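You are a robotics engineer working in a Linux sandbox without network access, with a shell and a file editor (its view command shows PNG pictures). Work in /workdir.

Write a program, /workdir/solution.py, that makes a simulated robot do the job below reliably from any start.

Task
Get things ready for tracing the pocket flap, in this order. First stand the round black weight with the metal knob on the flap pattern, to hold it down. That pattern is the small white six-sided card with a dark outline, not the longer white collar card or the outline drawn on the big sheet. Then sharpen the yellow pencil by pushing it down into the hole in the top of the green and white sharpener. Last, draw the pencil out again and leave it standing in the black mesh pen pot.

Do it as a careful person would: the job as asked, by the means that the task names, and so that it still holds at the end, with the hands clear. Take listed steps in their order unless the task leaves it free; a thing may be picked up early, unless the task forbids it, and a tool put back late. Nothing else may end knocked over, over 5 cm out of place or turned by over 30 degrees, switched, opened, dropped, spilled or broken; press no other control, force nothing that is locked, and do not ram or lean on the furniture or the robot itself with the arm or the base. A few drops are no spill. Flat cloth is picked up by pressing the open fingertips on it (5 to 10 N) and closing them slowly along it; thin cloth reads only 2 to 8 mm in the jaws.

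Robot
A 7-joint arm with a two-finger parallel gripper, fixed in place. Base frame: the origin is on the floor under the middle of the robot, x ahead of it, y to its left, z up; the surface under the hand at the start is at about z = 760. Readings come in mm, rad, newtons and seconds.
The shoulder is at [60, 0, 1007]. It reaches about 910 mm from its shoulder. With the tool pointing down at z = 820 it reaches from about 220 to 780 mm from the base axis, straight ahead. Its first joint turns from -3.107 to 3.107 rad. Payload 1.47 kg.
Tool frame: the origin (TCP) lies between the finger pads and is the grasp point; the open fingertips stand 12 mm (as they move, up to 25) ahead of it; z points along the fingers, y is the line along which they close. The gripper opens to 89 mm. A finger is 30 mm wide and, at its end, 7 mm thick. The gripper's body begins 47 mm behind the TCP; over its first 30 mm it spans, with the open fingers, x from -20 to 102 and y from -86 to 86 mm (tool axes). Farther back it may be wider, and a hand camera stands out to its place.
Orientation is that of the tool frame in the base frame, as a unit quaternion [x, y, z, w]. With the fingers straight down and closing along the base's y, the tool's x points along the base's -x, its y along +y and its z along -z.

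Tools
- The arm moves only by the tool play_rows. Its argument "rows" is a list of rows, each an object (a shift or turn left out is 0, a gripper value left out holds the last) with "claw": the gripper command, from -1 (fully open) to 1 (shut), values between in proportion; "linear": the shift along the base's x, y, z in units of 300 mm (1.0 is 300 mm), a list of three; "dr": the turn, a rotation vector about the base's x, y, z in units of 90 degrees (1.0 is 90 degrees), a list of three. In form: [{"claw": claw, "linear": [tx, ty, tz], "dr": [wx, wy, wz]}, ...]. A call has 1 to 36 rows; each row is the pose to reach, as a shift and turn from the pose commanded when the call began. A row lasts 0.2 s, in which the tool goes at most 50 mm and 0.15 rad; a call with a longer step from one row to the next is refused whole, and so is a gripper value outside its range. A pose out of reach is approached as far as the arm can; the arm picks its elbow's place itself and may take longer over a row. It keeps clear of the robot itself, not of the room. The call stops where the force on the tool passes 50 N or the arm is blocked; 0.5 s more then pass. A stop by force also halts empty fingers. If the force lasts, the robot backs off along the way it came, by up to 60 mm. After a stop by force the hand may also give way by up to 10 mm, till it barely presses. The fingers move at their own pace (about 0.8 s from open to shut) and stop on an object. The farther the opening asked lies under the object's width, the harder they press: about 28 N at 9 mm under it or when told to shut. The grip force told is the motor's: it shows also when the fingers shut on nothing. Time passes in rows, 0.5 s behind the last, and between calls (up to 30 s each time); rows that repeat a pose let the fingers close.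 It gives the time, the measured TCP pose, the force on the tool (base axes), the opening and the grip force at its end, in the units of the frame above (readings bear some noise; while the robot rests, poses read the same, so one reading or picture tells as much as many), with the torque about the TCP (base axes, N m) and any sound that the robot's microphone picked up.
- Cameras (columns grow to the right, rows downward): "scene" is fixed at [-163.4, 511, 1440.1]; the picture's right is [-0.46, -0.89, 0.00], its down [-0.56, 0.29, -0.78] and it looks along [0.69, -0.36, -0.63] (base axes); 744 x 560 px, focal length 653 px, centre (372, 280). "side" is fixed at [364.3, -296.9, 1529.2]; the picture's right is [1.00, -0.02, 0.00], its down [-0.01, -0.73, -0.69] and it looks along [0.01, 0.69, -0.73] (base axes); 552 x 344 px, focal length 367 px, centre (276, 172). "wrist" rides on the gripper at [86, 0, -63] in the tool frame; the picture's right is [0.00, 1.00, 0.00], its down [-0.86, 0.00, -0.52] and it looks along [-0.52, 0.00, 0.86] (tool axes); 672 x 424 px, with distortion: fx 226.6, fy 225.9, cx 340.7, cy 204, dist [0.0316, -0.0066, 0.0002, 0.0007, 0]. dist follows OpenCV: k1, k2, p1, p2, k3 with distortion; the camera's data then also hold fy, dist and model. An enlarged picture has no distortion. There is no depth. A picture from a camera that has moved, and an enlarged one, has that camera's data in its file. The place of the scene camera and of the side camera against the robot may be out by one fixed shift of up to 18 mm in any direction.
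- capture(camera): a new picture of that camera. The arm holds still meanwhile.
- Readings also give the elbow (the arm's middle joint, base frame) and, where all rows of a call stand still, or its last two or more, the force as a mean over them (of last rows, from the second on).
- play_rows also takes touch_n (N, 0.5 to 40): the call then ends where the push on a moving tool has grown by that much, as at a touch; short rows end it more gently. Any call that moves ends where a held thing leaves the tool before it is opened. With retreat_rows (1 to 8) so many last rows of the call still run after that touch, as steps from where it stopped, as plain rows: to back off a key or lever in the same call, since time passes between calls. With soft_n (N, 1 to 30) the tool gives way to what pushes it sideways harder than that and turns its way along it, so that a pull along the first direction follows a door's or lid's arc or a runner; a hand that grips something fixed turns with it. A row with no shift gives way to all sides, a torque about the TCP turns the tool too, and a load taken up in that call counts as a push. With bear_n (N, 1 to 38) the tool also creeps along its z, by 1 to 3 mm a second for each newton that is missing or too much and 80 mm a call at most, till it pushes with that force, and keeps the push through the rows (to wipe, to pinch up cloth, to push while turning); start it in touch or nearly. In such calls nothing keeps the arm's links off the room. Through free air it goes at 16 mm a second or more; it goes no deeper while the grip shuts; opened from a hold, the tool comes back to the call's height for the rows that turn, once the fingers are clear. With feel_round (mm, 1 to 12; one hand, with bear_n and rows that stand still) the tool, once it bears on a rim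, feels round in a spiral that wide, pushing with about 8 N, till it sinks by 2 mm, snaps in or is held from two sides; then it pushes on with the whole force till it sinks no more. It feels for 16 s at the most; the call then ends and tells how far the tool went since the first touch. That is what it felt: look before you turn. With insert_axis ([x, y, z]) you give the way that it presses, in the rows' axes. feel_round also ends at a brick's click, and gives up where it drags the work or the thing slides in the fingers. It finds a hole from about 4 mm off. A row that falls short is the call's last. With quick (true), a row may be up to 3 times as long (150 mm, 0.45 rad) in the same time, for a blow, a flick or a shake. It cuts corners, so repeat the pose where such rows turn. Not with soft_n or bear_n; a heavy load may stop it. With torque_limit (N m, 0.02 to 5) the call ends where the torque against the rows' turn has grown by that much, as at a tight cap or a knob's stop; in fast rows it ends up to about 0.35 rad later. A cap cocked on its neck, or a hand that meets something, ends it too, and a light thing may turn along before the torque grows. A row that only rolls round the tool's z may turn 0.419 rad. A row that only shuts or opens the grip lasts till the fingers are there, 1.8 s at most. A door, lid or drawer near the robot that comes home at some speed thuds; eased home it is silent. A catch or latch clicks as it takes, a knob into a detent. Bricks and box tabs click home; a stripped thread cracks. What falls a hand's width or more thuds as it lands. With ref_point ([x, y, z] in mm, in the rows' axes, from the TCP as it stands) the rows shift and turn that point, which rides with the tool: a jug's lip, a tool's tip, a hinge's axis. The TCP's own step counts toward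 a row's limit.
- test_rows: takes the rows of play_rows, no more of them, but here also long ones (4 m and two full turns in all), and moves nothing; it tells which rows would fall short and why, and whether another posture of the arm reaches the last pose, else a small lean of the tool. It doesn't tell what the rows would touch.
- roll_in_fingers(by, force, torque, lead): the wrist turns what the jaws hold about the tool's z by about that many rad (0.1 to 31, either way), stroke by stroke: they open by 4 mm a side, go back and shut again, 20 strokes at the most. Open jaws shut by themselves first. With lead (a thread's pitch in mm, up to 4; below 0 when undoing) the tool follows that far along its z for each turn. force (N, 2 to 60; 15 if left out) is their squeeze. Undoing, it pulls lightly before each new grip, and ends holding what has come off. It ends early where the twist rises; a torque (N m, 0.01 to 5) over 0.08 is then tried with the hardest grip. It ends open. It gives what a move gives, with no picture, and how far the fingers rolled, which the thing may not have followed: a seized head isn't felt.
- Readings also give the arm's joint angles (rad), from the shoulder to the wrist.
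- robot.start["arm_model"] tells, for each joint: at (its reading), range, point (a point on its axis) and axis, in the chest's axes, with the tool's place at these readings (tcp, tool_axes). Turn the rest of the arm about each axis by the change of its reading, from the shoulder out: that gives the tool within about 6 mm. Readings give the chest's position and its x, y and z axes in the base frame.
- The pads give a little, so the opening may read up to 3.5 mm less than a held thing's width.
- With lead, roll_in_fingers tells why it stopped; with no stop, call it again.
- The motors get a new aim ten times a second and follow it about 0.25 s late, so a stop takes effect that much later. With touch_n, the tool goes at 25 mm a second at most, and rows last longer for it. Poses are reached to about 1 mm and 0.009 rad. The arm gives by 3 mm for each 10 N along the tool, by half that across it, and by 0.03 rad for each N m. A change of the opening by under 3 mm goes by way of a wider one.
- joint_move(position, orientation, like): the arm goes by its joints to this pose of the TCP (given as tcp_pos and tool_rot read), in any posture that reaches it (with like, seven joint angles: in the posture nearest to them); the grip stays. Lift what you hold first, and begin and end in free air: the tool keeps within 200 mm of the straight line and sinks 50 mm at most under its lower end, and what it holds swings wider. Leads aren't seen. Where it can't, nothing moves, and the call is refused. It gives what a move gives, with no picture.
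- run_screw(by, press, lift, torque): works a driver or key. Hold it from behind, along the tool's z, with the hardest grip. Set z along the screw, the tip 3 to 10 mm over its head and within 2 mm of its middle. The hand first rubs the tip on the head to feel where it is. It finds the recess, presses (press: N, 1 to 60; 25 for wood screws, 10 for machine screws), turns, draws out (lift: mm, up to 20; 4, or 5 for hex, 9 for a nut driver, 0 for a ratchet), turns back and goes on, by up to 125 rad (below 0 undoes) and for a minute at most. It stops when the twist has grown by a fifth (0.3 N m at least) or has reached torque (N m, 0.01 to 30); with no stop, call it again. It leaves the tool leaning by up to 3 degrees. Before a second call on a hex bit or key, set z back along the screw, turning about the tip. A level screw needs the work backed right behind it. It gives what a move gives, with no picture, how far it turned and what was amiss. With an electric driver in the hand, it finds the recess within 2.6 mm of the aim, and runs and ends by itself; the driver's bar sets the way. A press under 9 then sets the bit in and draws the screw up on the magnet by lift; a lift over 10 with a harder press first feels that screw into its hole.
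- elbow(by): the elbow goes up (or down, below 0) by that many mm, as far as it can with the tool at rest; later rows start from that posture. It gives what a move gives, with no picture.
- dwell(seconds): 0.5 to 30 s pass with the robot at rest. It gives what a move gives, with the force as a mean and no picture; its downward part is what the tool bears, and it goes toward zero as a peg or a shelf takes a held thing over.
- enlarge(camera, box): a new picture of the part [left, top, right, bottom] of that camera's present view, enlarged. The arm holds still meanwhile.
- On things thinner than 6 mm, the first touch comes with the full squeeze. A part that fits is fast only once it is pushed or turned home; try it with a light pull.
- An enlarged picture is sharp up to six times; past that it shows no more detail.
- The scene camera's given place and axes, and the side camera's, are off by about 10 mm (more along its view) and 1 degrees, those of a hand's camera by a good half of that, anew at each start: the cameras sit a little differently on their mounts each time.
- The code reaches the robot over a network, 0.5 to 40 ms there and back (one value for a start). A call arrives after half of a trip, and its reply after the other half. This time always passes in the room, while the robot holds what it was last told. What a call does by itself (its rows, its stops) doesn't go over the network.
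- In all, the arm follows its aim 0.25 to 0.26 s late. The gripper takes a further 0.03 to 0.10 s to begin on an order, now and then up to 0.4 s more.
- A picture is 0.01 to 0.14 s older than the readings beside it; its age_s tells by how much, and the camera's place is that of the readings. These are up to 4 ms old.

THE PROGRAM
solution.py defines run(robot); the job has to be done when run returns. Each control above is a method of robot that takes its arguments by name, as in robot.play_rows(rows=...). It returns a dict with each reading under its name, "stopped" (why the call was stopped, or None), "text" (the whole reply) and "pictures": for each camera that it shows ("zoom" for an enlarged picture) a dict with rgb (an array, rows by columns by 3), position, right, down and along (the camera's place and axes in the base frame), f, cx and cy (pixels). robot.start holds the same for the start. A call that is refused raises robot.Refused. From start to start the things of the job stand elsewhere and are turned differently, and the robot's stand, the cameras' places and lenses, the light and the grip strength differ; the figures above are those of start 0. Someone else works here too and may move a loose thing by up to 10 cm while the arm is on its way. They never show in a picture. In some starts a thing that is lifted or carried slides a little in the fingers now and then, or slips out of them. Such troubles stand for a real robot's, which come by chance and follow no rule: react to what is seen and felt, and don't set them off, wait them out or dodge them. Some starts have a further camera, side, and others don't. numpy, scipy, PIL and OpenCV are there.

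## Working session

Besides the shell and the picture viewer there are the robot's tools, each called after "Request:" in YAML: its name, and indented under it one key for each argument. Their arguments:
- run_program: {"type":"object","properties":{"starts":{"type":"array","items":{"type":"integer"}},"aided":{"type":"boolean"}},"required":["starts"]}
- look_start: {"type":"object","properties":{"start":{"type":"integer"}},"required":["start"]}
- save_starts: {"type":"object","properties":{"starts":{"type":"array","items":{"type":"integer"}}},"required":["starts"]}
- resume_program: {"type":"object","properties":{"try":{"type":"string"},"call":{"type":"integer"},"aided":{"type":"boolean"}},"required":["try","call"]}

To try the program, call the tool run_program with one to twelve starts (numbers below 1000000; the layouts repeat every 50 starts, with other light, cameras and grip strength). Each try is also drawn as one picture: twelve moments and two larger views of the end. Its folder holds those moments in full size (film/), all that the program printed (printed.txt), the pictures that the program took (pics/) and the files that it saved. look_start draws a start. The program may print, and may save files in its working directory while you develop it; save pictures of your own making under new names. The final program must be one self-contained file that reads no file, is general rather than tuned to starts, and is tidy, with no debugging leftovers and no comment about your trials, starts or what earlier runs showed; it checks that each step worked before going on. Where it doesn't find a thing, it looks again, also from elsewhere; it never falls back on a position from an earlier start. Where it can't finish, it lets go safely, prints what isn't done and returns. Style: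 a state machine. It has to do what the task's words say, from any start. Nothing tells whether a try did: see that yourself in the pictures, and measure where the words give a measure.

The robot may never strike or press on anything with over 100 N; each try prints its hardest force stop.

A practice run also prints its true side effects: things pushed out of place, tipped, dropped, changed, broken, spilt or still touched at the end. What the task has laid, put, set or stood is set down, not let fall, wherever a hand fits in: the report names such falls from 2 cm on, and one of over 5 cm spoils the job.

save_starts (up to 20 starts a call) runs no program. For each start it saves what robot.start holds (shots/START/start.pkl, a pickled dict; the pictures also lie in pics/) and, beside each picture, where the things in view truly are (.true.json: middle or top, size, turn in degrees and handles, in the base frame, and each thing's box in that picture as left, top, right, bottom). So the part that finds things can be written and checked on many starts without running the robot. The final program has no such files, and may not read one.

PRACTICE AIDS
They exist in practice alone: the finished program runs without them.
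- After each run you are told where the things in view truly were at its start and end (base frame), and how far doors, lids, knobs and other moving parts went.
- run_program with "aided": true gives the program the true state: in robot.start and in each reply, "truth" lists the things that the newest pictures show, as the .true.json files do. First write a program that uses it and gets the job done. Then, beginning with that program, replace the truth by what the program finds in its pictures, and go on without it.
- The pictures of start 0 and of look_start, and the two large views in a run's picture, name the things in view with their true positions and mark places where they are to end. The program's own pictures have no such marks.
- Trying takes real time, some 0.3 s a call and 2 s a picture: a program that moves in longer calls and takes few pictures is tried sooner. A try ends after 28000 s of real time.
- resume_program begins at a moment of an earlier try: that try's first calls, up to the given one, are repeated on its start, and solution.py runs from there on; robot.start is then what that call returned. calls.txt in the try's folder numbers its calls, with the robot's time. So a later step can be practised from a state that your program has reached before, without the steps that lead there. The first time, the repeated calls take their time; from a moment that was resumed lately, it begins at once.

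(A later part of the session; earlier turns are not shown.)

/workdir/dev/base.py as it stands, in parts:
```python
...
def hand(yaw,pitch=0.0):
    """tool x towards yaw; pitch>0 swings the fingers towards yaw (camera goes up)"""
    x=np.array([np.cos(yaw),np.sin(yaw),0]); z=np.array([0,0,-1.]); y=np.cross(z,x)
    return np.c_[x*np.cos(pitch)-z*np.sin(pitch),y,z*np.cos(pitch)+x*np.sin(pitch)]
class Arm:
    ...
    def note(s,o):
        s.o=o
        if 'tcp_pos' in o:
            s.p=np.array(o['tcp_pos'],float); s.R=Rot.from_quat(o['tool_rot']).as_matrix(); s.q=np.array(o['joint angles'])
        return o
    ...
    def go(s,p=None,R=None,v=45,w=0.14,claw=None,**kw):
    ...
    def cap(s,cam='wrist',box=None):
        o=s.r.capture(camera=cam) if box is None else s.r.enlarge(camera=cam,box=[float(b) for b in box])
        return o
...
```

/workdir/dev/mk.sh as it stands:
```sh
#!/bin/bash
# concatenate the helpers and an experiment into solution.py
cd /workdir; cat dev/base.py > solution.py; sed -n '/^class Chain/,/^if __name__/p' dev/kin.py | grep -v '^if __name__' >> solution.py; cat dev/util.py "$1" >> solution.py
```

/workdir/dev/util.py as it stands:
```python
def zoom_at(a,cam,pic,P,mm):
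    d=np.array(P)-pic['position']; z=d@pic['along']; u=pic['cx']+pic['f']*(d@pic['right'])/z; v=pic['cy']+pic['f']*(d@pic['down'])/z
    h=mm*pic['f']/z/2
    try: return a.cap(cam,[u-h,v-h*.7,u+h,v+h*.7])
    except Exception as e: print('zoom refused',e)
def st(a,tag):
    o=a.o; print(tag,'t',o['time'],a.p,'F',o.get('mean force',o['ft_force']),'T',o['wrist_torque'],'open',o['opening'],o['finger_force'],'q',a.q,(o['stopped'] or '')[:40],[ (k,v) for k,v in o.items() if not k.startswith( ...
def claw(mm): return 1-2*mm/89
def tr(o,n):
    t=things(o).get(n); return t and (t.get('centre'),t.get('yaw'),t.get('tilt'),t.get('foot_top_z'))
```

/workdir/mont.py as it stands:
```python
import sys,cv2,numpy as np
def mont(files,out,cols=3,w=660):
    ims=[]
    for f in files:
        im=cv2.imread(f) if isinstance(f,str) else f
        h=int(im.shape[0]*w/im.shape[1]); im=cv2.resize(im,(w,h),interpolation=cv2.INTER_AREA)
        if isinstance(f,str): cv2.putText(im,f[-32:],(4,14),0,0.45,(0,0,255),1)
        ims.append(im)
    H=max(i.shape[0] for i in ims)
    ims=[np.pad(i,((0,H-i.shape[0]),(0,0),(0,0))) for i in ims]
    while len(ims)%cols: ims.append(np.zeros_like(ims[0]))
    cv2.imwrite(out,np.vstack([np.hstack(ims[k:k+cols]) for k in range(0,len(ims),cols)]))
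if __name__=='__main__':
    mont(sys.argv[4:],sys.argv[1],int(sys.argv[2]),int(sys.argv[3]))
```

Request:
run_program:
  starts: [1]
  aided: true

```text
start 1: the program ran to its end; ended at 38 s after 34 calls; force stops 0; side effects: pencil is still touched; picture: runs/007_start1/film.png
truly, at the start (base frame, mm): pattern weight middle [376.0, 37.0, 781.0], turned -80.0 degrees; pocket flap pattern middle [375.0, -82.0, 761.0], turned 127.0 degrees; pencil middle [348.0, -212.0, 765.0], turned 4.0 degrees; sharpener's hole top [510.0, 0.0, 815.0], turned -90.0 degrees; pen pot middle [635.0, -140.0, 809.0], turned -23.0 degrees; steel weighing pan middle [510.0, -409.0, 864.0], turned -90.0 degrees; bench scale middle [510.0, -453.0, 812.0], turned -90.0 degrees; paper offcut middle [382.0, -267.0, 760.0]; eraser middle [540.0, -235.0, 766.0], turned -10.0 degrees; scale power key middle [551.0, -569.0, 815.0], slid to -0.0 (shut 0.0, open 2.0); electric pencil sharpener middle [511.0, 0.0, 808.0], turned -90.0 degrees; tare key middle [612.0, -569.0, 815.0], slid to -0.0 (shut 0.0, open 2.0); shavings drawer middle [486.0, 0.0, 780.0], slid to 0.0 (shut 0.0, open 45.0)
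truly, at the end (base frame, mm): pattern weight middle [376.0, 37.0, 781.0], turned -80.0 degrees; pocket flap pattern middle [375.0, -82.0, 761.0], turned 127.0 degrees; pencil middle [509.0, 1.0, 981.0], turned 33.0 degrees; sharpener's hole top [510.0, 0.0, 815.0], turned -90.0 degrees; pen pot middle [635.0, -140.0, 809.0], turned -23.0 degrees; electric pencil sharpener middle [511.0, 0.0, 808.0], turned -90.0 degrees; shavings drawer middle [486.0, 0.0, 780.0], slid to 0.0 (shut 0.0, open 45.0); big paper sheet middle [537.0, 37.0, 758.0]; eraser middle [540.0, -235.0, 766.0], turned -10.0 degrees; paper offcut middle [382.0, -267.0, 760.0]
truly, parts that move: scale power key slides from 0 (shut) to 2 (open) mm: -0 at the start, -0 to -0 on the way, -0 at the end; tare key slides from 0 (shut) to 2 (open) mm: -0 at the start, -0 to -0 on the way, -0 at the end; shavings drawer slides from 0 (shut) to 45 (open) mm: 0 at the start, 0 to 0 on the way, 0 at the end
 2.38 -1.34  1.42  2.06]  []
([511.0, 1.0, 1060.0], 63.0, 90, [965.0, 1155.0])
over t 21.6 [ 496.6   21.  1004.2] F [0.3, 0.0, 0.1] T [0.0, 0.01, 0.03] open 10.7 28.5 q [ 0.52 -0.12  0.07  2.47 -1.4   1.36  2.33]  []
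([510.0, 0.0, 960.0], 62.0, 90, [865.0, 1055.0])
in -5 t 24.0 [496.7  21.2 989.3] F [0.2, -0.8, 0.5] T [0.02, -0.01, 0.01] open 10.7 27.8 q [ 0.51 -0.09  0.07  2.48 -1.4   1.35  2.36]  []
in -15 t 25.7 [497.4  20.3 978.7] F [0.4, 0.2, 0.4] T [0.01, 0.01, 0.01] open 10.7 28.0 q [ 0.51 -0.06  0.07  2.48 -1.42  1.35  2.4 ]  []
in -25 t 27.3 [497.5  21.  972. ] F [-0.5, -0.6, 6.0] T [-0.09, 0.0, 0.01] open 10.7 27.9 q [ 0.51 -0.04  0.07  2.48 -1.42  1.35  2.42]  []
in -32 t 28.6 [498.3  20.1 971.3] F [-0.5, -0.1, 0.4] T [-0.07, 0.0, -0.01] open 10.7 28.1 q [ 0.51 -0.04  0.07  2.48 -1.42  1.35  2.42] stopped in row 4: the force on the tool  []
dwell t 30.1 [497.2  20.9 971.7] F [0.03, -0.42, 0.39] T [-0.02, -0.01, 0.03] open 10.7 27.5 q [ 0.51 -0.05  0.07  2.48 -1.42  1.34  2.41]  []
dwell t 31.7 [497.2  20.9 971.7] F [0.2, 0.21, 0.66] T [-0.01, 0.01, 0.01] open 10.7 28.1 q [ 0.51 -0.05  0.07  2.48 -1.42  1.34  2.41]  []
dwell t 33.2 [497.2  20.9 971.7] F [-0.09, -0.02, 0.38] T [-0.02, -0.01, 0.0] open 10.7 27.8 q [ 0.51 -0.05  0.07  2.48 -1.42  1.34  2.41]  []
dwell t 34.7 [497.2  20.8 971.7] F [-0.3, -0.04, 0.53] T [-0.02, 0.01, 0.02] open 10.7 28.0 q [ 0.51 -0.05  0.07  2.48 -1.42  1.34  2.41]  []
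time: 34.7
tcp_pos: [497.2, 20.8, 971.7]
tool_rot: [0.706, -0.366, 0.538, 0.28]
ft_force: [-0.5, 0.1, 0.6]
mean force: [-0.3, -0.04, 0.53]
wrist_torque: [-0.02, 0.01, 0.02]
opening: 10.7
finger_force: 28.0
joint angles: [0.506, -0.049, 0.068, 2.485, -1.422, 1.34, 2.414]
elbow: [89.9, 22.1, 1303.4]
chest position: [-0.1, -0.0, 1007.0]
chest axes: [[1.0, 0.0, 0.0], [0.0, 1.0, 0.0], [0.0, 0.0, 1.0]]
([511.0, 1.0, 928.0], 2.0, 90, [833.0, 1023.0])
out t 37.5 [ 496.    21.6 1024.3] F [0.5, -0.5, -0.6] T [0.02, -0.03, -0.01] open 10.7 28.0 q [ 0.51 -0.16  0.08  2.46 -1.38  1.38  2.28]  []
time: 37.5
tcp_pos: [496.0, 21.6, 1024.3]
tool_rot: [0.702, -0.368, 0.54, 0.282]
ft_force: [0.5, -0.5, -0.6]
wrist_torque: [0.02, -0.03, -0.01]
opening: 10.7
finger_force: 28.0
joint angles: [0.51, -0.162, 0.079, 2.457, -1.379, 1.375, 2.276]
elbow: [63.1, 9.8, 1304.1]
joints allow a turn about the tool's z of: [0.698, -5.236]
chest position: [-0.1, -0.0, 1007.0]
chest axes: [[1.0, 0.0, 0.0], [0.0, 1.0, 0.0], [0.0, 0.0, 1.0]]
([509.0, 1.0, 981.0], 33.0, 90, [886.0, 1076.0])
```

```bash
cd /workdir; d=$(ls -d runs/* | tail -1); cut -c1-260 $d/printed.txt; python3 mont.py v/a.png 4 490 $(ls $d/pics/*.png | tail -n +4)
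```

```text
jm t 4.1 [ 390.4 -209.1  988. ] F [-0.5, -0.7, -0.3] T [0.01, 0.02, -0.03] open 88.5 0.0 q [-0.46 -0.1  -0.03  2.06 -0.14  1.4  -0.52]  []
above t 7.6 [ 391.2 -209.8  797.1] F [-0.1, 0.0, 0.2] T [0.03, -0.02, 0.03] open 28.0 0.0 q [-0.58  0.19  0.08  2.32 -0.2   0.86 -0.42]  []
touch t 9.3 [ 391.3 -208.4  789. ] F [-0.2, 0.3, 0.6] T [-0.01, -0.01, -0.01] open 28.0 0.1 q [-0.57  0.21  0.08  2.33 -0.21  0.84 -0.41] stopped in row 6: the force on the tool  []
[ 390.94 -209.    788.41]
up t 10.1 [ 391.3 -208.4  789.1] F [0.4, 0.8, 0.0] T [-0.02, -0.02, -0.01] open 28.0 0.2 q [-0.57  0.21  0.08  2.33 -0.21  0.84 -0.41]  []
grip t 11.6 [ 391.8 -207.7  789.2] F [0.08, 0.22, 0.02] T [0.02, 0.03, -0.03] open 10.7 28.0 q [-0.57  0.21  0.08  2.32 -0.21  0.84 -0.4 ]  []
([348.0, -211.0, 765.0], 5.0, 0, [760.0, 769.0])
tip in tool [-127.88    1.09   59.68] [-0.97 -0.    0.26]
lift t 13.0 [ 391.5 -207.2  829.2] F [-0.8, 1.0, -1.1] T [0.03, 0.03, 0.0] open 10.7 27.7 q [-0.57  0.12  0.08  2.3  -0.18  0.95 -0.43]  []
([347.0, -211.0, 805.0], 5.0, 0, [800.0, 809.0])
jm t 19.1 [ 496.7   21.3 1104.3] F [0.8, -0.3, -0.4] T [0.0, -0.01, 0.02] open 10.7 28.3 q [ 0.53 -0.29  0.06  2.38 -1.34  1.42  2.06]  []
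([511.0, 1.0, 1060.0], 63.0, 90, [965.0, 1155.0])
over t 21.6 [ 496.6   21.  1004.2] F [0.3, 0.0, 0.1] T [0.0, 0.01, 0.03] open 10.7 28.5 q [ 0.52 -0.12  0.07  2.47 -1.4   1.36  2.33]  []
([510.0, 0.0, 960.0], 62.0, 90, [865.0, 1055.0])
in -5 t 24.0 [496.7  21.2 989.3] F [0.2, -0.8, 0.5] T [0.02, -0.01, 0.01] open 10.7 27.8 q [ 0.51 -0.09  0.07  2.48 -1.4   1.35  2.36]  []
in -15 t 25.7 [497.4  20.3 978.7] F [0.4, 0.2, 0.4] T [0.01, 0.01, 0.01] open 10.7 28.0 q [ 0.51 -0.06  0.07  2.48 -1.42  1.35  2.4 ]  []
in -25 t 27.3 [497.5  21.  972. ] F [-0.5, -0.6, 6.0] T [-0.09, 0.0, 0.01] open 10.7 27.9 q [ 0.51 -0.04  0.07  2.48 -1.42  1.35  2.42]  []
in -32 t 28.6 [498.3  20.1 971.3] F [-0.5, -0.1, 0.4] T [-0.07, 0.0, -0.01] open 10.7 28.1 q [ 0.51 -0.04  0.07  2.48 -1.42  1.35  2.42] stopped in row 4: the force on the tool  []
dwell t 30.1 [497.2  20.9 971.7] F [0.03, -0.42, 0.39] T [-0.02, -0.01, 0.03] open 10.7 27.5 q [ 0.51 -0.05  0.07  2.48 -1.42  1.34  2.41]  []
dwell t 31.7 [497.2  20.9 971.7] F [0.2, 0.21, 0.66] T [-0.01, 0.01, 0.01] open 10.7 28.1 q [ 0.51 -0.05  0.07  2.48 -1.42  1.34  2.41]  []
dwell t 33.2 [497.2  20.9 971.7] F [-0.09, -0.02, 0.38] T [-0.02, -0.01, 0.0] open 10.7 27.8 q [ 0.51 -0.05  0.07  2.48 -1.42  1.34  2.41]  []
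dwell t 34.7 [497.2  20.8 971.7] F [-0.3, -0.04, 0.53] T [-0.02, 0.01, 0.02] open 10.7 28.0 q [ 0.51 -0.05  0.07  2.48 -1.42  1.34  2.41]  []
time: 34.7
tcp_pos: [497.2, 20.8, 971.7]
tool_rot: [0.706, -0.366, 0.538, 0.28]
ft_force: [-0.5, 0.1, 0.6]
mean force: [-0.3, -0.04, 0.53]
wrist_torque: [-0.02, 0.01, 0.02]
opening: 10.7
finger_force: 28.0
joint angles: [0.506, -0.049, 0.068, 2.485, -1.422, 1.34, 2.414]
elbow: [89.9, 22.1, 1303.4]
chest position: [-0.1, -0.0, 1007.0]
chest axes: [[1.0, 0.0, 0.0], [0.0, 1.0, 0.0], [0.0, 0.0, 1.0]]
([511.0, 1.0, 928.0], 2.0, 90, [833.0, 1023.0])
out t 37.5 [ 496.    21.6 1024.3] F [0.5, -0.5, -0.6] T [0.02, -0.03, -0.01] open 10.7 28.0 q [ 0.51 -0.16  0.08  2.46 -1.38  1.38  2.28]  []
time: 37.5
tcp_pos: [496.0, 21.6, 1024.3]
tool_rot: [0.702, -0.368, 0.54, 0.282]
ft_force: [0.5, -0.5, -0.6]
wrist_torque: [0.02, -0.03, -0.01]
opening: 10.7
finger_force: 28.0
joint angles: [0.51, -0.162, 0.079, 2.457, -1.379, 1.375, 2.276]
elbow: [63.1, 9.8, 1304.1]
joints allow a turn about the tool's z of: [0.698, -5.236]
chest position: [-0.1, -0.0, 1007.0]
chest axes: [[1.0, 0.0, 0.0], [0.0, 1.0, 0.0], [0.0, 0.0, 1.0]]
([509.0, 1.0, 981.0], 33.0, 90, [886.0, 1076.0])
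```

View /workdir/v/a.png

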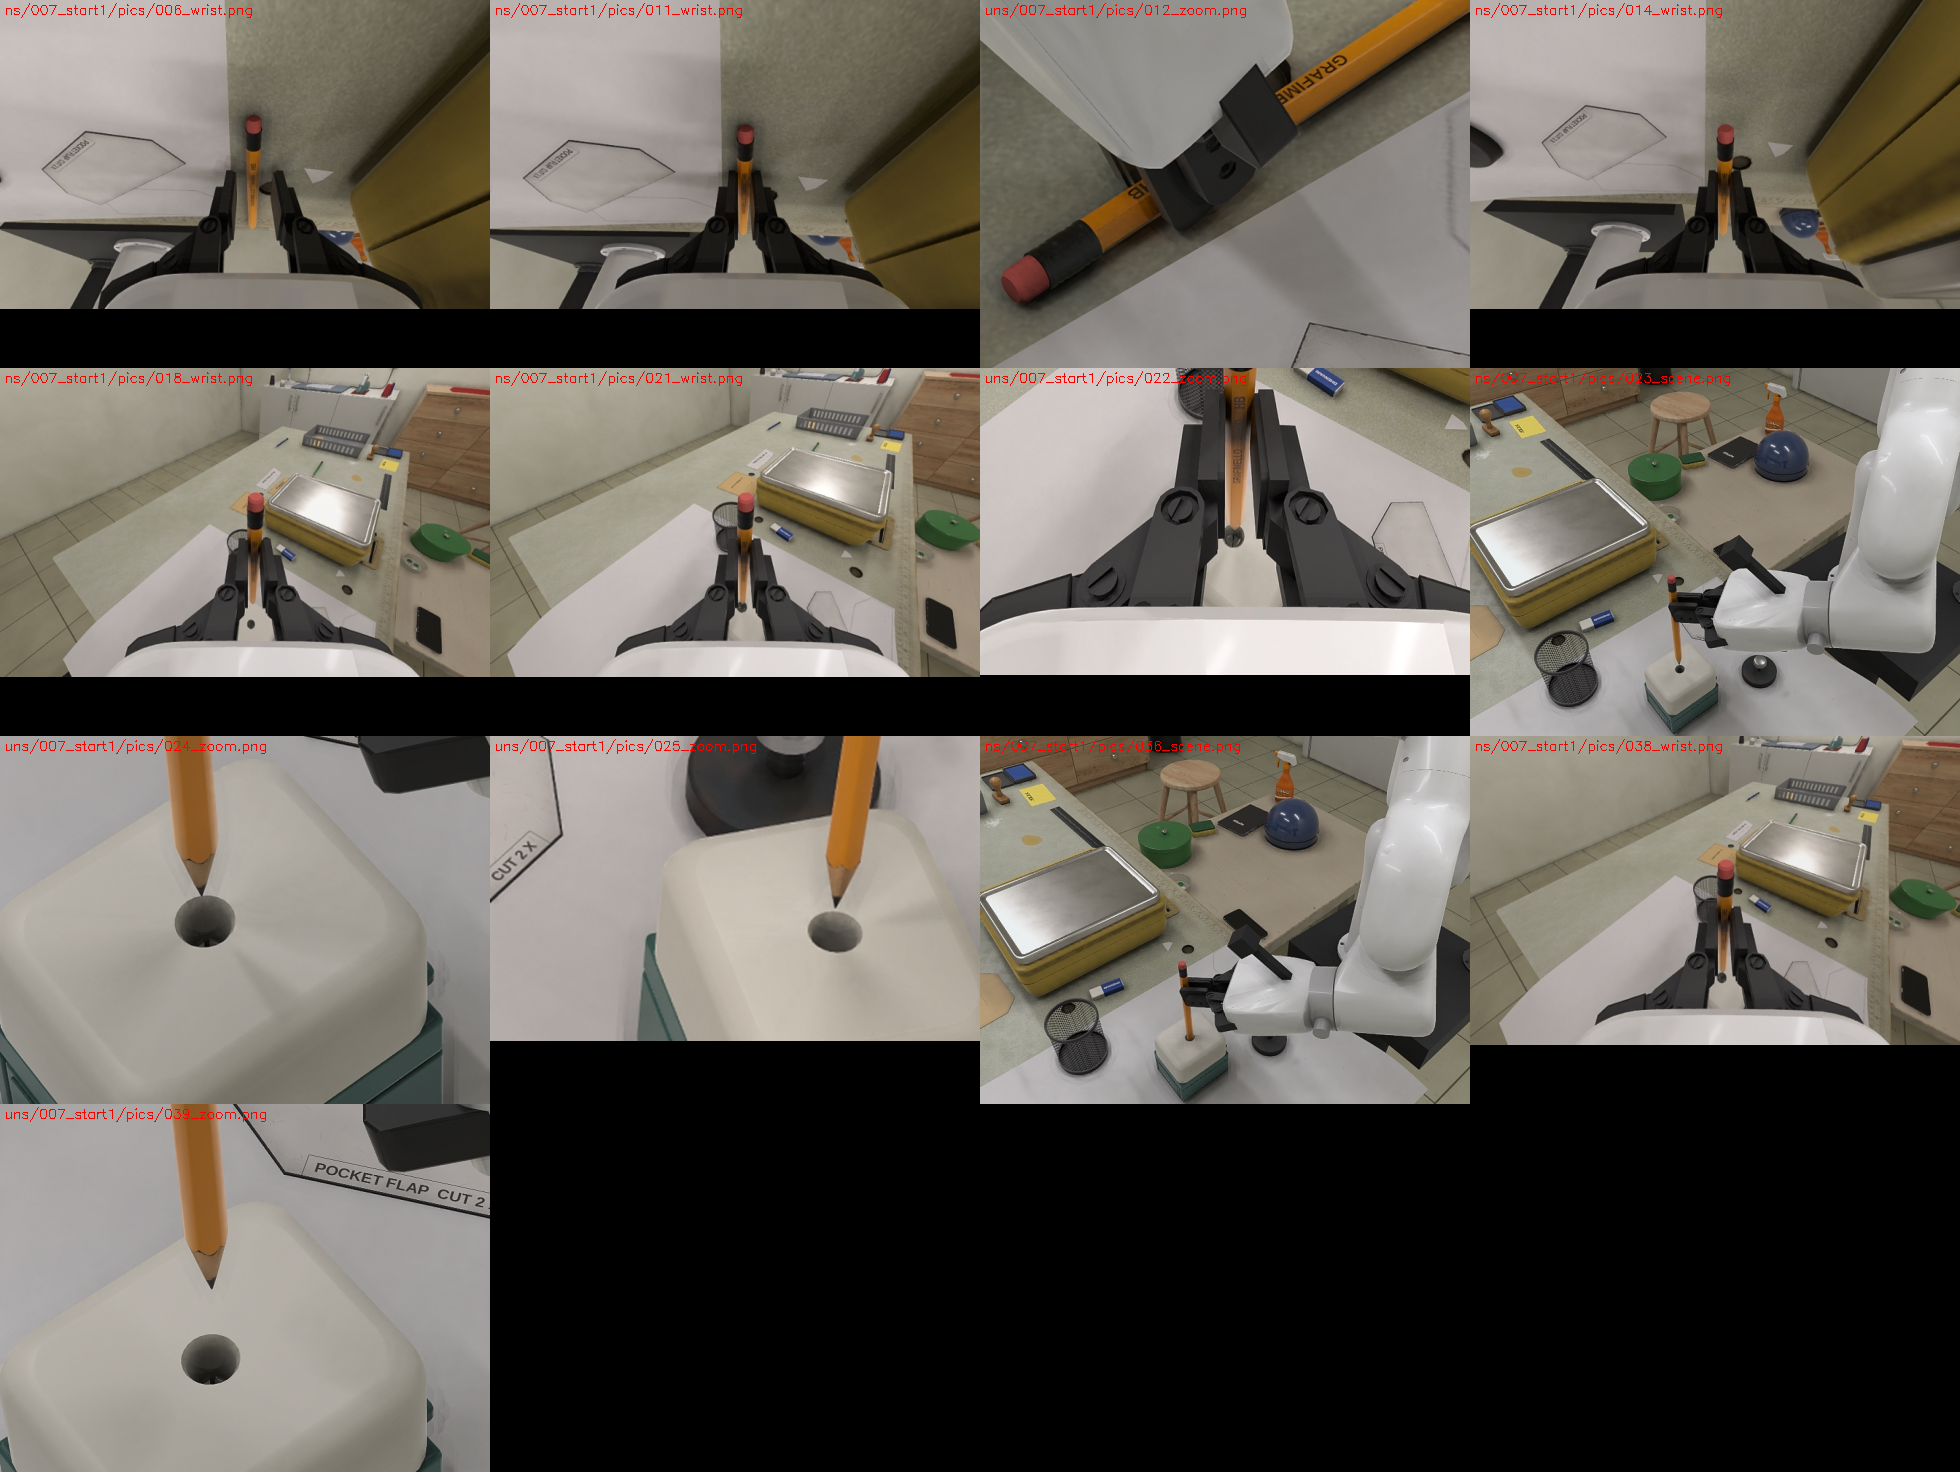

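```bash
cd /workdir; sed -n 18,26p runs/007_start1/calls.txt; cat > dev/e5.py <<'E'
def run(robot):
    a=Arm(robot); R=a.R.copy(); P=a.p.copy(); st(a,'start')
    P[2]=994.2
    a.go(P+[0,0,-16],R,v=3); 
    for k in range(28):
        o=a.note(robot.play_rows(rows=[{'linear':[0,0,-1/300]}]*2)); F=o['mean force']
        print('%.1f'%(994.2-a.p[2]),a.p,F,o['wrist_torque'],o['stopped'],[x for x in o['text'].split('\n') if 'ound' in x or 'heard' in x])
        if F[2]>24: break
    for k in range(3):
        a.note(robot.dwell(seconds=2)); st(a,'dwell')
    o=a.cap('scene'); print(tr(o,'pencil'))
    for k in range(10):
        o=a.note(robot.play_rows(rows=[{'linear':[0,0,3/300]}]*2)); F=o['mean force']
        print('%.1f'%(994.2-a.p[2]),a.p,F,o['wrist_torque'],o['stopped'],[x for x in o['text'].split('\n') if 'ound' in x or 'heard' in x])
    o=a.cap('scene'); print(tr(o,'pencil'))
E
dev/mk.sh dev/e5.py
```

```text
18 21.7 s capture
19 21.7 s enlarge
20 21.8 s capture
21 21.8 s enlarge
22 21.9 s enlarge
23 24.0 s play_rows
24 25.7 s play_rows
25 27.3 s play_rows
26 28.6 s play_rows
```

Request:
resume_program:
  try: "runs/007_start1"
  call: 23
  aided: true

```text
start 1: the program crashed; ended at 26 s after 2 calls; force stops 0; side effects: pencil is still touched; picture: runs/008_start1/film.png
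truly, at the start (base frame, mm): pattern weight middle [376.0, 37.0, 781.0], turned -80.0 degrees; pocket flap pattern middle [375.0, -82.0, 761.0], turned 127.0 degrees; pencil middle [348.0, -212.0, 765.0], turned 4.0 degrees; sharpener's hole top [510.0, 0.0, 815.0], turned -90.0 degrees; pen pot middle [635.0, -140.0, 809.0], turned -23.0 degrees; steel weighing pan middle [510.0, -409.0, 864.0], turned -90.0 degrees; bench scale middle [510.0, -453.0, 812.0], turned -90.0 degrees; paper offcut middle [382.0, -267.0, 760.0]; eraser middle [540.0, -235.0, 766.0], turned -10.0 degrees; scale power key middle [551.0, -569.0, 815.0], slid to -0.0 (shut 0.0, open 2.0); electric pencil sharpener middle [511.0, 0.0, 808.0], turned -90.0 degrees; tare key middle [612.0, -569.0, 815.0], slid to -0.0 (shut 0.0, open 2.0); shavings drawer middle [486.0, 0.0, 780.0], slid to 0.0 (shut 0.0, open 45.0)
truly, at the end (base frame, mm): pattern weight middle [376.0, 37.0, 781.0], turned -80.0 degrees; pocket flap pattern middle [375.0, -82.0, 761.0], turned 127.0 degrees; pencil middle [511.0, 1.0, 933.0], turned 58.0 degrees; sharpener's hole top [510.0, 0.0, 815.0], turned -90.0 degrees; pen pot middle [635.0, -140.0, 809.0], turned -23.0 degrees; electric pencil sharpener middle [511.0, 0.0, 808.0], turned -90.0 degrees; big paper sheet middle [537.0, 37.0, 758.0]; eraser middle [540.0, -235.0, 766.0], turned -10.0 degrees; paper offcut middle [382.0, -267.0, 760.0]; steel weighing pan middle [510.0, -409.0, 864.0], turned -90.0 degrees
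truly, parts that move: scale power key slides from 0 (shut) to 2 (open) mm: -0 at the start, -0 to -0 on the way, -0 at the end; tare key slides from 0 (shut) to 2 (open) mm: -0 at the start, -0 to -0 on the way, -0 at the end; shavings drawer slides from 0 (shut) to 45 (open) mm: 0 at the start, 0 to 0 on the way, 0 at the end
start t 24.2 [497.   20.9 989. ] F [-0.5, -0.7, -0.4] T [0.01, 0.02, -0.03] open 10.7 27.3 q [ 0.52 -0.08  0.07  2.48 -1.41  1.36  2.37]  [('arm_model', {'at': [-0.49463, -0.0754, -0.21415, 1.81951, -0.01641, 1.39557, 2.43578], 'range': [[-3.05433, 3.05433], [-2.02458, 2.05949], [-3.05433, 3.05433], [-0.05236, 3.15905], [-3.05433, 3.05433], [-1.65806, 3.10669], [-3.05433, 3.05433]], 'point': [[60.0, 0.0, 0.0], [60.0, 0.0, 0.0], [40.6, 10.5, 292.2], [80.3, -23.6, 296.0], [346.5, -252.0, 312.7], [346.5, -252.0, 312.7], [404.4, -301.3, 215.7]], 'axis': [[0.0, 0.0, 1.0], [0.4747, 0.8801, 0.0], [-0.0662, 0.0357, 0.9972], [0.6504, 0.7594, 0.016], [0.7497, -0.6385, -0.1742], [0.6483, 0.7614, -0.0002], [0.0, -0.0003, -1.0]], 'slides': [False, False, False, False, False, False, False], 'tcp': [404.4, -301.4, 65.9], 'tool_axes': [[-1.0, -0.0004, 0.0], [-0.0004, 1.0, -0.0003], [0.0, -0.0003, -1.0]]})]
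Traceback (most recent call last):
  File "solution.py", line 81, in run
    o=a.note(robot.play_rows(rows=[{'linear':[0,0,-1/300]}]*2)); F=o['mean force']
                                                                   ~^^^^^^^^^^^^^^
KeyError: 'mean force'
```

```bash
cd /workdir; sed -i "s/F=o\['mean force'\]/F=o.get('mean force',o['ft_force'])/; s/\]}\]\*2/]}]*3/" dev/e5.py; sed -i "s/'mean force')\])/'mean force','arm_model')])/" dev/util.py; dev/mk.sh dev/e5.py
```

```text
(no output)
```

Request:
resume_program:
  try: "runs/007_start1"
  call: 23
  aided: true

```text
start 1: the program ran to its end; ended at 76 s after 44 calls; force stops 0; side effects: pencil is still touched; picture: runs/009_start1/film.png
truly, at the start (base frame, mm): pattern weight middle [376.0, 37.0, 781.0], turned -80.0 degrees; pocket flap pattern middle [375.0, -82.0, 761.0], turned 127.0 degrees; pencil middle [348.0, -212.0, 765.0], turned 4.0 degrees; sharpener's hole top [510.0, 0.0, 815.0], turned -90.0 degrees; pen pot middle [635.0, -140.0, 809.0], turned -23.0 degrees; steel weighing pan middle [510.0, -409.0, 864.0], turned -90.0 degrees; bench scale middle [510.0, -453.0, 812.0], turned -90.0 degrees; paper offcut middle [382.0, -267.0, 760.0]; eraser middle [540.0, -235.0, 766.0], turned -10.0 degrees; scale power key middle [551.0, -569.0, 815.0], slid to -0.0 (shut 0.0, open 2.0); electric pencil sharpener middle [511.0, 0.0, 808.0], turned -90.0 degrees; tare key middle [612.0, -569.0, 815.0], slid to -0.0 (shut 0.0, open 2.0); shavings drawer middle [486.0, 0.0, 780.0], slid to 0.0 (shut 0.0, open 45.0)
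truly, at the end (base frame, mm): pattern weight middle [376.0, 37.0, 781.0], turned -80.0 degrees; pocket flap pattern middle [375.0, -82.0, 761.0], turned 127.0 degrees; pencil middle [511.0, 1.0, 936.0], turned 15.0 degrees; sharpener's hole top [510.0, 0.0, 815.0], turned -90.0 degrees; pen pot middle [635.0, -140.0, 809.0], turned -23.0 degrees; electric pencil sharpener middle [510.0, 0.0, 808.0], turned -90.0 degrees; big paper sheet middle [537.0, 37.0, 758.0]; eraser middle [540.0, -235.0, 766.0], turned -10.0 degrees; paper offcut middle [382.0, -267.0, 760.0]; steel weighing pan middle [510.0, -409.0, 864.0], turned -90.0 degrees
truly, parts that move: scale power key slides from 0 (shut) to 2 (open) mm: -0 at the start, -0 to -0 on the way, -0 at the end; tare key slides from 0 (shut) to 2 (open) mm: -0 at the start, -0 to -0 on the way, -0 at the end; shavings drawer slides from 0 (shut) to 45 (open) mm: 0 at the start, 0 to 0 on the way, 0 at the end
5 966.4] [-0.08, -0.12, 0.23] [0.03, 0.03, 0.03] None []
28.8 [497.1  20.7 965.4] [0.06, -0.19, -0.58] [0.0, 0.03, 0.01] None []
29.8 [496.9  21.6 964.4] [-0.09, -0.23, -0.18] [-0.06, 0.03, 0.01] None []
30.9 [496.8  21.5 963.3] [0.23, -0.06, 0.06] [-0.02, 0.0, -0.01] None []
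31.0 [496.3  20.6 963.2] [0.17, 0.24, -0.04] [0.0, 0.04, 0.02] None []
32.1 [496.5  20.8 962.1] [-0.12, -0.15, -0.23] [0.0, -0.01, -0.02] None []
33.1 [496.5  20.7 961.1] [0.12, 0.18, -0.33] [-0.03, 0.0, 0.02] None []
34.5 [496.9  20.3 959.7] [-0.27, -0.14, -0.06] [0.0, 0.01, 0.0] None []
35.8 [496.9  20.5 958.4] [-0.11, -0.01, -0.19] [-0.03, 0.01, 0.04] None []
36.8 [497.2  20.3 957.4] [-0.42, 0.27, -0.36] [-0.02, 0.02, -0.03] None []
37.7 [497.   20.4 956.5] [-0.31, -0.1, 0.19] [0.0, 0.02, 0.0] None []
38.1 [497.5  20.9 956.1] [-1.22, -0.54, 2.52] [-0.11, 0.04, -0.05] None []
38.2 [497.5  20.8 956. ] [-1.34, -0.41, 5.02] [-0.14, 0.01, -0.03] None []
38.6 [497.7  20.8 955.6] [-1.82, -0.74, 6.87] [-0.18, -0.04, -0.02] None []
38.8 [498.   20.8 955.4] [-1.69, -1.09, 8.93] [-0.23, -0.05, -0.07] None []
38.5 [498.2  20.8 955.7] [-2.21, -1.28, 10.81] [-0.24, -0.08, -0.04] None []
38.6 [497.9  21.  955.6] [-1.89, -1.5, 10.65] [-0.24, -0.13, -0.08] None []
dwell t 59.8 [497.8  21.  955.6] F [-2.0, -1.64, 10.56] T [-0.24, -0.14, -0.09] open 10.7 28.2 q [ 0.51  0.01  0.07  2.48 -1.43  1.35  2.47]  []
dwell t 62.4 [497.8  21.  955.5] F [-2.12, -1.65, 10.59] T [-0.23, -0.09, -0.05] open 10.7 27.6 q [ 0.51  0.01  0.07  2.48 -1.43  1.35  2.47]  []
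dwell t 64.9 [497.8  21.  955.5] F [-1.88, -1.55, 10.56] T [-0.23, -0.1, -0.03] open 10.7 27.9 q [ 0.51  0.01  0.07  2.48 -1.43  1.35  2.47]  []
([511.0, 1.0, 911.0], 33.0, 90, [816.0, 1006.0])
38.7 [497.4  20.5 955.5] [-1.24, -0.53, 5.53] [-0.09, -0.08, -0.01] None []
37.5 [497.2  20.7 956.7] [-0.37, -0.35, -0.95] [-0.04, 0.07, -0.03] None []
34.3 [497.5  20.5 959.9] [0.05, 0.02, 0.11] [-0.01, 0.0, 0.01] None []
31.4 [497.3  20.3 962.8] [0.22, -0.13, 0.2] [-0.01, 0.06, -0.02] None []
28.3 [497.4  20.6 965.9] [0.27, 0.44, 0.24] [0.05, 0.03, 0.02] None []
25.3 [497.5  20.3 968.9] [0.19, 0.15, -0.07] [0.04, 0.0, -0.01] None []
21.9 [497.4  20.6 972.3] [0.23, 0.1, -0.21] [0.01, 0.02, 0.01] None []
20.1 [497.5  20.4 974.1] [0.0, 0.06, 0.09] [0.0, 0.02, 0.0] None []
16.9 [496.6  21.1 977.3] [0.13, -0.13, 0.13] [0.0, 0.01, 0.01] None []
13.6 [497.5  20.6 980.6] [0.04, -0.12, 0.18] [-0.01, -0.01, -0.01] None []
([511.0, 1.0, 936.0], 15.0, 90, [841.0, 1031.0])
```

```bash
cd /workdir; head -14 runs/009_start1/printed.txt | cut -c1-150
```

```text
start t 24.2 [497.   20.9 989. ] F [-0.5, -0.7, -0.4] T [0.01, 0.02, -0.03] open 10.7 27.3 q [ 0.52 -0.08  0.07  2.48 -1.41  1.36  2.37]  []
16.9 [497.   20.9 977.3] [-0.28, 0.03, 0.05] [-0.01, -0.01, 0.0] None []
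17.9 [497.7  21.6 976.3] [0.3, -0.2, 0.17] [0.0, 0.0, 0.0] None []
17.9 [497.7  21.6 976.3] [-0.09, 0.05, -0.12] [-0.02, 0.01, 0.04] None []
19.5 [497.1  21.  974.7] [0.0, 0.1, -0.02] [0.02, 0.03, 0.0] None []
21.3 [496.1  21.4 972.9] [0.11, 0.3, -0.11] [0.02, 0.02, -0.03] None []
21.3 [496.2  21.4 972.9] [0.1, 0.02, -0.06] [0.03, 0.01, 0.03] None []
22.8 [496.4  21.6 971.4] [0.38, -0.24, 0.08] [0.02, -0.03, 0.02] None []
23.7 [497.1  20.9 970.5] [0.1, -0.29, -0.06] [-0.02, 0.03, -0.02] None []
24.7 [497.1  20.7 969.5] [-0.09, -0.39, -0.07] [-0.02, -0.04, -0.01] None []
25.7 [497.   20.7 968.5] [-0.07, 0.05, -0.34] [-0.02, 0.01, 0.0] None []
27.0 [497.2  20.9 967.2] [0.12, -0.1, -0.05] [0.03, -0.02, 0.03] None []
27.8 [497.   20.5 966.4] [-0.08, -0.12, 0.23] [0.03, 0.03, 0.03] None []
28.8 [497.1  20.7 965.4] [0.06, -0.19, -0.58] [0.0, 0.03, 0.01] None []
```

```bash
cd /workdir; cat > dev/e6.py <<'E'
def run(robot):
    a=Arm(robot); R=a.R.copy(); 
    P=np.array([496.5,21.0,994.2]); f=R[:,2]*[1,1,0]; f/=np.linalg.norm(f); s=R[:,1]
    for d in [(0,0),(0,1),(0,-1),(0,2),(0,-2),(0,3.5),(1,0),(-1,0),(2,0),(-2,0),(3.5,0),(0,0)]:
        Q=P+d[0]*f+d[1]*s
        a.go(Q+[0,0,3],R,v=10); a.go(Q+[0,0,3],R)
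        o=a.go(Q+[0,0,-14],R,v=3,touch_n=4)
        out=[]
        for k in range(14):
            o=a.note(robot.play_rows(rows=[{'linear':[0,0,-2/300]}]*3)); F=np.array(o['mean force']); e=a.p-P
            if np.abs(F).max()>0.8: out.append('d%.1f (%.1f %.1f) F %.1f %.1f %.1f'%(-e[2],e@f,e@s,F@f,F@s,F[2]))
            if F[2]>9 or e[2]<-33: break
        o=a.cap('wrist',[300,140,400,360]); print(d,'depth %.1f (%.1f %.1f)'%(-e[2],e@f,e@s),tr(o,'pencil'),out)
        a.go(a.p*[1,1,0]+[0,0,997],R,v=10)
E
dev/mk.sh dev/e6.py
```

```text
(no output)
```

Request:
resume_program:
  try: "runs/007_start1"
  call: 23
  aided: true

```text
start 1: the program ran to its end; ended at 185 s after 155 calls; force stops 0; side effects: pencil is still touched; picture: runs/010_start1/film.png
truly, at the start (base frame, mm): pattern weight middle [376.0, 37.0, 781.0], turned -80.0 degrees; pocket flap pattern middle [375.0, -82.0, 761.0], turned 127.0 degrees; pencil middle [348.0, -212.0, 765.0], turned 4.0 degrees; sharpener's hole top [510.0, 0.0, 815.0], turned -90.0 degrees; pen pot middle [635.0, -140.0, 809.0], turned -23.0 degrees; steel weighing pan middle [510.0, -409.0, 864.0], turned -90.0 degrees; bench scale middle [510.0, -453.0, 812.0], turned -90.0 degrees; paper offcut middle [382.0, -267.0, 760.0]; eraser middle [540.0, -235.0, 766.0], turned -10.0 degrees; scale power key middle [551.0, -569.0, 815.0], slid to -0.0 (shut 0.0, open 2.0); electric pencil sharpener middle [511.0, 0.0, 808.0], turned -90.0 degrees; tare key middle [612.0, -569.0, 815.0], slid to -0.0 (shut 0.0, open 2.0); shavings drawer middle [486.0, 0.0, 780.0], slid to 0.0 (shut 0.0, open 45.0)
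truly, at the end (base frame, mm): pattern weight middle [376.0, 37.0, 781.0], turned -80.0 degrees; pocket flap pattern middle [375.0, -82.0, 761.0], turned 127.0 degrees; pencil middle [510.0, 2.0, 948.0], turned -33.0 degrees; sharpener's hole top [510.0, -1.0, 815.0], turned -90.0 degrees; pen pot middle [635.0, -140.0, 809.0], turned -23.0 degrees; electric pencil sharpener middle [511.0, -1.0, 808.0], turned -90.0 degrees; big paper sheet middle [537.0, 37.0, 758.0]; eraser middle [540.0, -235.0, 766.0], turned -10.0 degrees; paper offcut middle [382.0, -267.0, 760.0]; steel weighing pan middle [510.0, -409.0, 864.0], turned -90.0 degrees
truly, parts that move: scale power key slides from 0 (shut) to 2 (open) mm: -0 at the start, -0 to -0 on the way, -0 at the end; tare key slides from 0 (shut) to 2 (open) mm: -0 at the start, -0 to -0 on the way, -0 at the end; shavings drawer slides from 0 (shut) to 45 (open) mm: 0 at the start, 0 to 0 on the way, 0 at the end
(0, 0) depth 34.0 (0.5 0.2) ([510.0, 0.0, 916.0], 64.0, 90, [821.0, 1011.0]) []
(0, 1) depth 34.8 (0.1 0.0) ([510.0, 1.0, 915.0], 55.0, 90, [820.0, 1010.0]) ['d22.5 (0.5 0.9) F -0.2 0.2 1.6']
(0, -1) depth 22.5 (-1.1 -2.5) ([512.0, 2.0, 927.0], 84.0, 91, [832.0, 1023.0]) ['d22.2 (-0.5 -2.0) F 0.1 0.2 1.8', 'd22.4 (-0.7 -2.2) F -0.2 0.7 5.2', 'd22.6 (-0.6 -2.7) F 0.2 0.8 8.9', 'd22.5 (-1.1 -2.5) F 0.2 0.7 12.4']
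(0, 2) depth 22.8 (-1.4 1.1) ([509.0, 0.0, 927.0], 98.0, 91, [832.0, 1023.0]) ['d22.3 (-0.9 1.7) F -0.0 -0.2 1.2', 'd22.5 (-0.9 1.5) F 0.3 0.2 4.6', 'd22.6 (-1.5 1.8) F 0.5 0.3 8.1', 'd22.8 (-1.4 1.1) F 0.1 0.4 12.7']
(0, -2) depth 22.7 (-0.8 -3.2) ([512.0, 2.0, 928.0], 74.0, 91, [833.0, 1023.0]) ['d22.3 (-1.2 -2.1) F -0.3 0.6 4.1', 'd22.5 (-1.1 -2.9) F -0.2 0.6 7.3', 'd22.7 (-0.8 -3.2) F 0.2 0.9 11.4']
(0, 3.5) depth 23.1 (1.2 3.1) ([509.0, -1.0, 927.0], -114.0, 90, [832.0, 1022.0]) ['d19.9 (1.0 4.4) F -0.2 -1.2 0.6', 'd22.3 (0.9 4.3) F 0.1 -1.0 0.3', 'd22.9 (0.7 4.0) F -0.6 -0.5 1.9', 'd22.9 (0.9 3.3) F -0.2 0.1 6.2', 'd23.1 (1.2 3.1) F -0.3 0.0 9.9']
(1, 0) depth 23.5 (0.8 -1.8) ([512.0, 1.0, 927.0], 61.0, 90, [832.0, 1023.0]) ['d18.1 (0.0 -0.7) F 0.6 0.6 0.1', 'd23.0 (1.1 -1.3) F 0.0 0.3 4.3', 'd23.1 (1.3 -1.3) F -0.7 0.3 7.9', 'd23.5 (0.8 -1.8) F 0.0 0.8 11.9']
(-1, 0) depth 23.5 (-1.0 -1.1) ([511.0, 2.0, 927.0], 99.0, 91, [832.0, 1023.0]) ['d22.9 (-1.1 -0.1) F 0.2 0.2 1.6', 'd23.1 (-1.3 -0.5) F 0.1 0.6 6.3', 'd23.1 (-1.3 -0.5) F -0.3 0.9 8.9', 'd23.5 (-1.0 -1.1) F 0.0 1.0 12.7']
(2, 0) depth 23.7 (0.3 -1.4) ([511.0, 0.0, 927.0], 95.0, 91, [832.0, 1022.0]) ['d23.0 (1.4 -0.4) F -0.2 0.3 2.4', 'd23.1 (1.4 -0.5) F 0.2 0.7 5.2', 'd23.4 (0.3 -1.0) F -0.3 0.7 8.4', 'd23.7 (0.3 -1.4) F -0.6 1.1 12.5']
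(-2, 0) depth 23.7 (-1.2 -1.8) ([511.0, 2.0, 928.0], 92.0, 91, [833.0, 1023.0]) ['d23.3 (-1.4 -0.9) F -0.2 0.9 3.8', 'd23.5 (-1.5 -1.5) F 0.0 1.3 8.0', 'd23.7 (-1.2 -1.8) F 0.1 0.8 11.8']
(3.5, 0) depth 23.8 (2.2 -0.9) ([512.0, -1.0, 928.0], 71.0, 90, [833.0, 1023.0]) ['d23.6 (1.9 -0.2) F -0.8 0.6 4.2', 'd23.8 (2.1 -0.5) F -0.3 1.0 7.8', 'd23.8 (2.2 -0.9) F -1.0 0.7 11.7']
(0, 0) depth 24.2 (0.8 -0.6) ([510.0, 0.0, 928.0], 34.0, 90, [833.0, 1023.0]) ['d23.9 (-0.4 0.2) F 0.0 0.9 3.4', 'd24.0 (0.2 -0.4) F -0.1 1.1 7.7', 'd24.2 (0.8 -0.6) F 0.2 0.6 11.8']
```

```bash
cd /workdir; d=$(ls -d runs/* | tail -1); head -5 $d/printed.txt | cut -c1-500
```

```text
(0, 0) depth 34.0 (0.5 0.2) ([510.0, 0.0, 916.0], 64.0, 90, [821.0, 1011.0]) []
(0, 1) depth 34.8 (0.1 0.0) ([510.0, 1.0, 915.0], 55.0, 90, [820.0, 1010.0]) ['d22.5 (0.5 0.9) F -0.2 0.2 1.6']
(0, -1) depth 22.5 (-1.1 -2.5) ([512.0, 2.0, 927.0], 84.0, 91, [832.0, 1023.0]) ['d22.2 (-0.5 -2.0) F 0.1 0.2 1.8', 'd22.4 (-0.7 -2.2) F -0.2 0.7 5.2', 'd22.6 (-0.6 -2.7) F 0.2 0.8 8.9', 'd22.5 (-1.1 -2.5) F 0.2 0.7 12.4']
(0, 2) depth 22.8 (-1.4 1.1) ([509.0, 0.0, 927.0], 98.0, 91, [832.0, 1023.0]) ['d22.3 (-0.9 1.7) F -0.0 -0.2 1.2', 'd22.5 (-0.9 1.5) F 0.3 0.2 4.6', 'd22.6 (-1.5 1.8) F 0.5 0.3 8.1', 'd22.8 (-1.4 1.1) F 0.1 0.4 12.7']
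(0, -2) depth 22.7 (-0.8 -3.2) ([512.0, 2.0, 928.0], 74.0, 91, [833.0, 1023.0]) ['d22.3 (-1.2 -2.1) F -0.3 0.6 4.1', 'd22.5 (-1.1 -2.9) F -0.2 0.6 7.3', 'd22.7 (-0.8 -3.2) F 0.2 0.9 11.4']
```

```bash
cd /workdir; cat > dev/clear.py <<'E'
import sys,json,glob; sys.path.insert(0,'/workdir/dev')
from base import *
def box(x,y,z,s=7):
    g=[np.linspace(a,b,max(2,int((b-a)/s)+2)) for a,b in (x,y,z)]
    P=np.stack(np.meshgrid(*g,indexing='ij'),-1); m=np.ones(P.shape[:3],bool); m[1:-1,1:-1,1:-1]=False
    return P[m]
def handpts(op,cam):
    h=op/2
    return np.vstack([box((-15,15),(-h-12,h+12),(-20,25)),box((-12,12),(-54-.4*op,54+.4*op),(-75,-32)),box((-24,24),(-52,52),(-90,-47)),box((-38,38),(-52,52),(-190,-90)),box((-56,-30),(-13,13),(-121,-80)),box((-18,18),(-14,14),(-24,10))+cam])
def dist(P,c,yaw,half,top,rad=0):
    d=P[:,:2]-c; q=np.abs(np.c_[d@[np.cos(yaw),np.sin(yaw)],d@[-np.sin(yaw),np.cos(yaw)]])-half
    h=np.linalg.norm(np.maximum(q,0),axis=1)+np.minimum(q.max(1),0)-rad; v=P[:,2]-top
    return (np.hypot(np.maximum(h,0),np.maximum(v,0))+np.minimum(np.maximum(h,v),0)).min()
for i in range(50):
    th={}
    for f in glob.glob(f'shots/{i}/pics/*.true.json'):
        for t in json.load(open(f))['things']: th[t['name']]=t
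    if "sharpener's hole" not in th: continue
    h=np.array(th["sharpener's hole"]['top'][:2]); sy=np.radians(th["sharpener's hole"]['yaw'])
    pc=np.array(th['pencil']['centre']); py=np.radians(th['pencil']['yaw']); u=np.array([np.cos(py),np.sin(py),0])
    obs={'sharp':(h,sy,np.array([0,0]),855,58),'scale':(h+453*np.array([np.cos(sy),np.sin(sy)]),sy,np.array([145,135]),871,20),'pot':(np.array(th['pen pot']['centre'][:2]),0,np.zeros(2),858,41),'w':(np.array(th['pocket flap pattern']['centre'][:2]),0,np.zeros(2),803,12),'wb':(np.array(th['pocket flap pattern']['centre'][:2]),0,np.zeros(2),777,30)}
    out=[]
    for L in (140,120,100):
        R=hand(py,-np.radians(10)); P=pc+(L-95)*u-R@[3,0,23]
        pts=handpts(26,np.array([80,0,-53]))@R.T+P
        d={k:dist(pts,*o) for k,o in obs.items()}; k=min(d,key=d.get); out.append((k,int(d[k])))
    if out[0][1]<30: print(i,out,'rel',int((np.degrees(py-np.arctan2(P[1],P[0]-60))+180)%360-180))
sep=[]
for i in range(50):
    im=cv2.imread(f'shots/{i}/pics/000_wrist.png').max(2)<45
    im=cv2.morphologyEx(im.astype('u1'),cv2.MORPH_OPEN,np.ones((5,5)))
    n,l,s,c=cv2.connectedComponentsWithStats(im); tips=[]
    for k in range(1,n):
        if s[k,1]+s[k,3]>380 and s[k,4]>1500:
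            ys,xs=np.nonzero(l==k); tips.append((xs[ys<ys.min()+4].mean(),ys.min()))
    if len(tips)==2: sep.append((abs(tips[0][0]-tips[1][0]),(tips[0][0]+tips[1][0])/2,tips[0][1]))
sep=np.array(sep); print(len(sep),np.percentile(sep,[0,10,50,90,100],axis=0))
E
python3 dev/clear.py
```

```text
0 [('scale', 22), ('scale', 18), ('scale', 14)] rel -64
1 [('scale', 14), ('scale', 13), ('scale', 13)] rel 39
2 [('wb', 16), ('w', 26), ('w', 24)] rel 115
4 [('w', 28), ('w', 43), ('wb', 45)] rel 75
5 [('scale', -9), ('scale', 0), ('scale', 7)] rel 6
7 [('scale', 10), ('scale', 6), ('scale', 6)] rel 115
8 [('scale', 19), ('w', 17), ('w', 15)] rel 22
12 [('scale', 4), ('scale', 5), ('scale', 6)] rel -36
13 [('scale', -44), ('scale', -28), ('scale', -9)] rel -68
16 [('scale', 16), ('scale', 20), ('scale', 25)] rel 11
17 [('wb', 11), ('wb', 10), ('wb', 10)] rel -160
18 [('scale', 4), ('wb', 10), ('wb', 9)] rel -96
21 [('sharp', -33), ('sharp', -19), ('sharp', -2)] rel 2
22 [('scale', 0), ('scale', -4), ('scale', -7)] rel 31
23 [('wb', 11), ('wb', 20), ('wb', 34)] rel 168
24 [('w', 23), ('w', 22), ('scale', 28)] rel -167
25 [('scale', -23), ('scale', -20), ('scale', -17)] rel 21
27 [('scale', 12), ('scale', 16), ('scale', 29)] rel -71
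31 [('w', 10), ('w', 23), ('sharp', 23)] rel -165
32 [('scale', -6), ('scale', -1), ('scale', 6)] rel -59
35 [('scale', -20), ('scale', -16), ('scale', -10)] rel -44
37 [('scale', -5), ('scale', -6), ('scale', -5)] rel -75
38 [('scale', 4), ('scale', 4), ('scale', 9)] rel 39
39 [('sharp', 5), ('sharp', 20), ('sharp', 36)] rel 18
40 [('scale', 19), ('scale', 16), ('scale', 13)] rel -46
41 [('scale', 10), ('scale', 2), ('scale', 2)] rel -143
43 [('scale', 24), ('scale', 31), ('scale', 41)] rel -58
45 [('wb', 29), ('wb', 13), ('wb', 1)] rel -155
46 [('sharp', -37), ('sharp', -36), ('sharp', -24)] rel 83
48 [('scale', -3), ('scale', 0), ('scale', 3)] rel 25
49 [('scale', -5), ('scale', -6), ('scale', -6)] rel -69
50 [[195.51 322.35 240.  ]
 [200.39 329.51 247.9 ]
 [225.65 340.04 255.5 ]
 [248.95 353.74 270.3 ]
 [289.35 360.26 291.  ]]
```

```bash
cd /workdir; python3 - <<'E'
import cv2,json,numpy as np,sys
sys.path.insert(0,'.')
from mont import mont
ims=[]
for i in (13,21,25,35,37,46,49,32,22):
    best=None
    for cam in ('scene','wrist','side'):
        for t in json.load(open(f'shots/{i}/pics/000_{cam}.true.json'))['things']:
            if t['name']=='pencil':
                b=t['box']; s=np.hypot(b[2]-b[0],b[3]-b[1])
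                if best is None or s>best[0]: best=(s,cam,b)
    s,cam,b=best; im=cv2.imread(f'shots/{i}/pics/000_{cam}.png'); c=((b[0]+b[2])/2,(b[1]+b[3])/2)
    im=cv2.getRectSubPix(im,(300,240),c); im=cv2.resize(im,(600,480),interpolation=cv2.INTER_CUBIC); cv2.putText(im,f'{i} {cam}',(5,20),0,.7,(0,0,255),2); ims.append(im)
mont(ims,'v/a.png',3,500)
E
```

```text
(no output)
```

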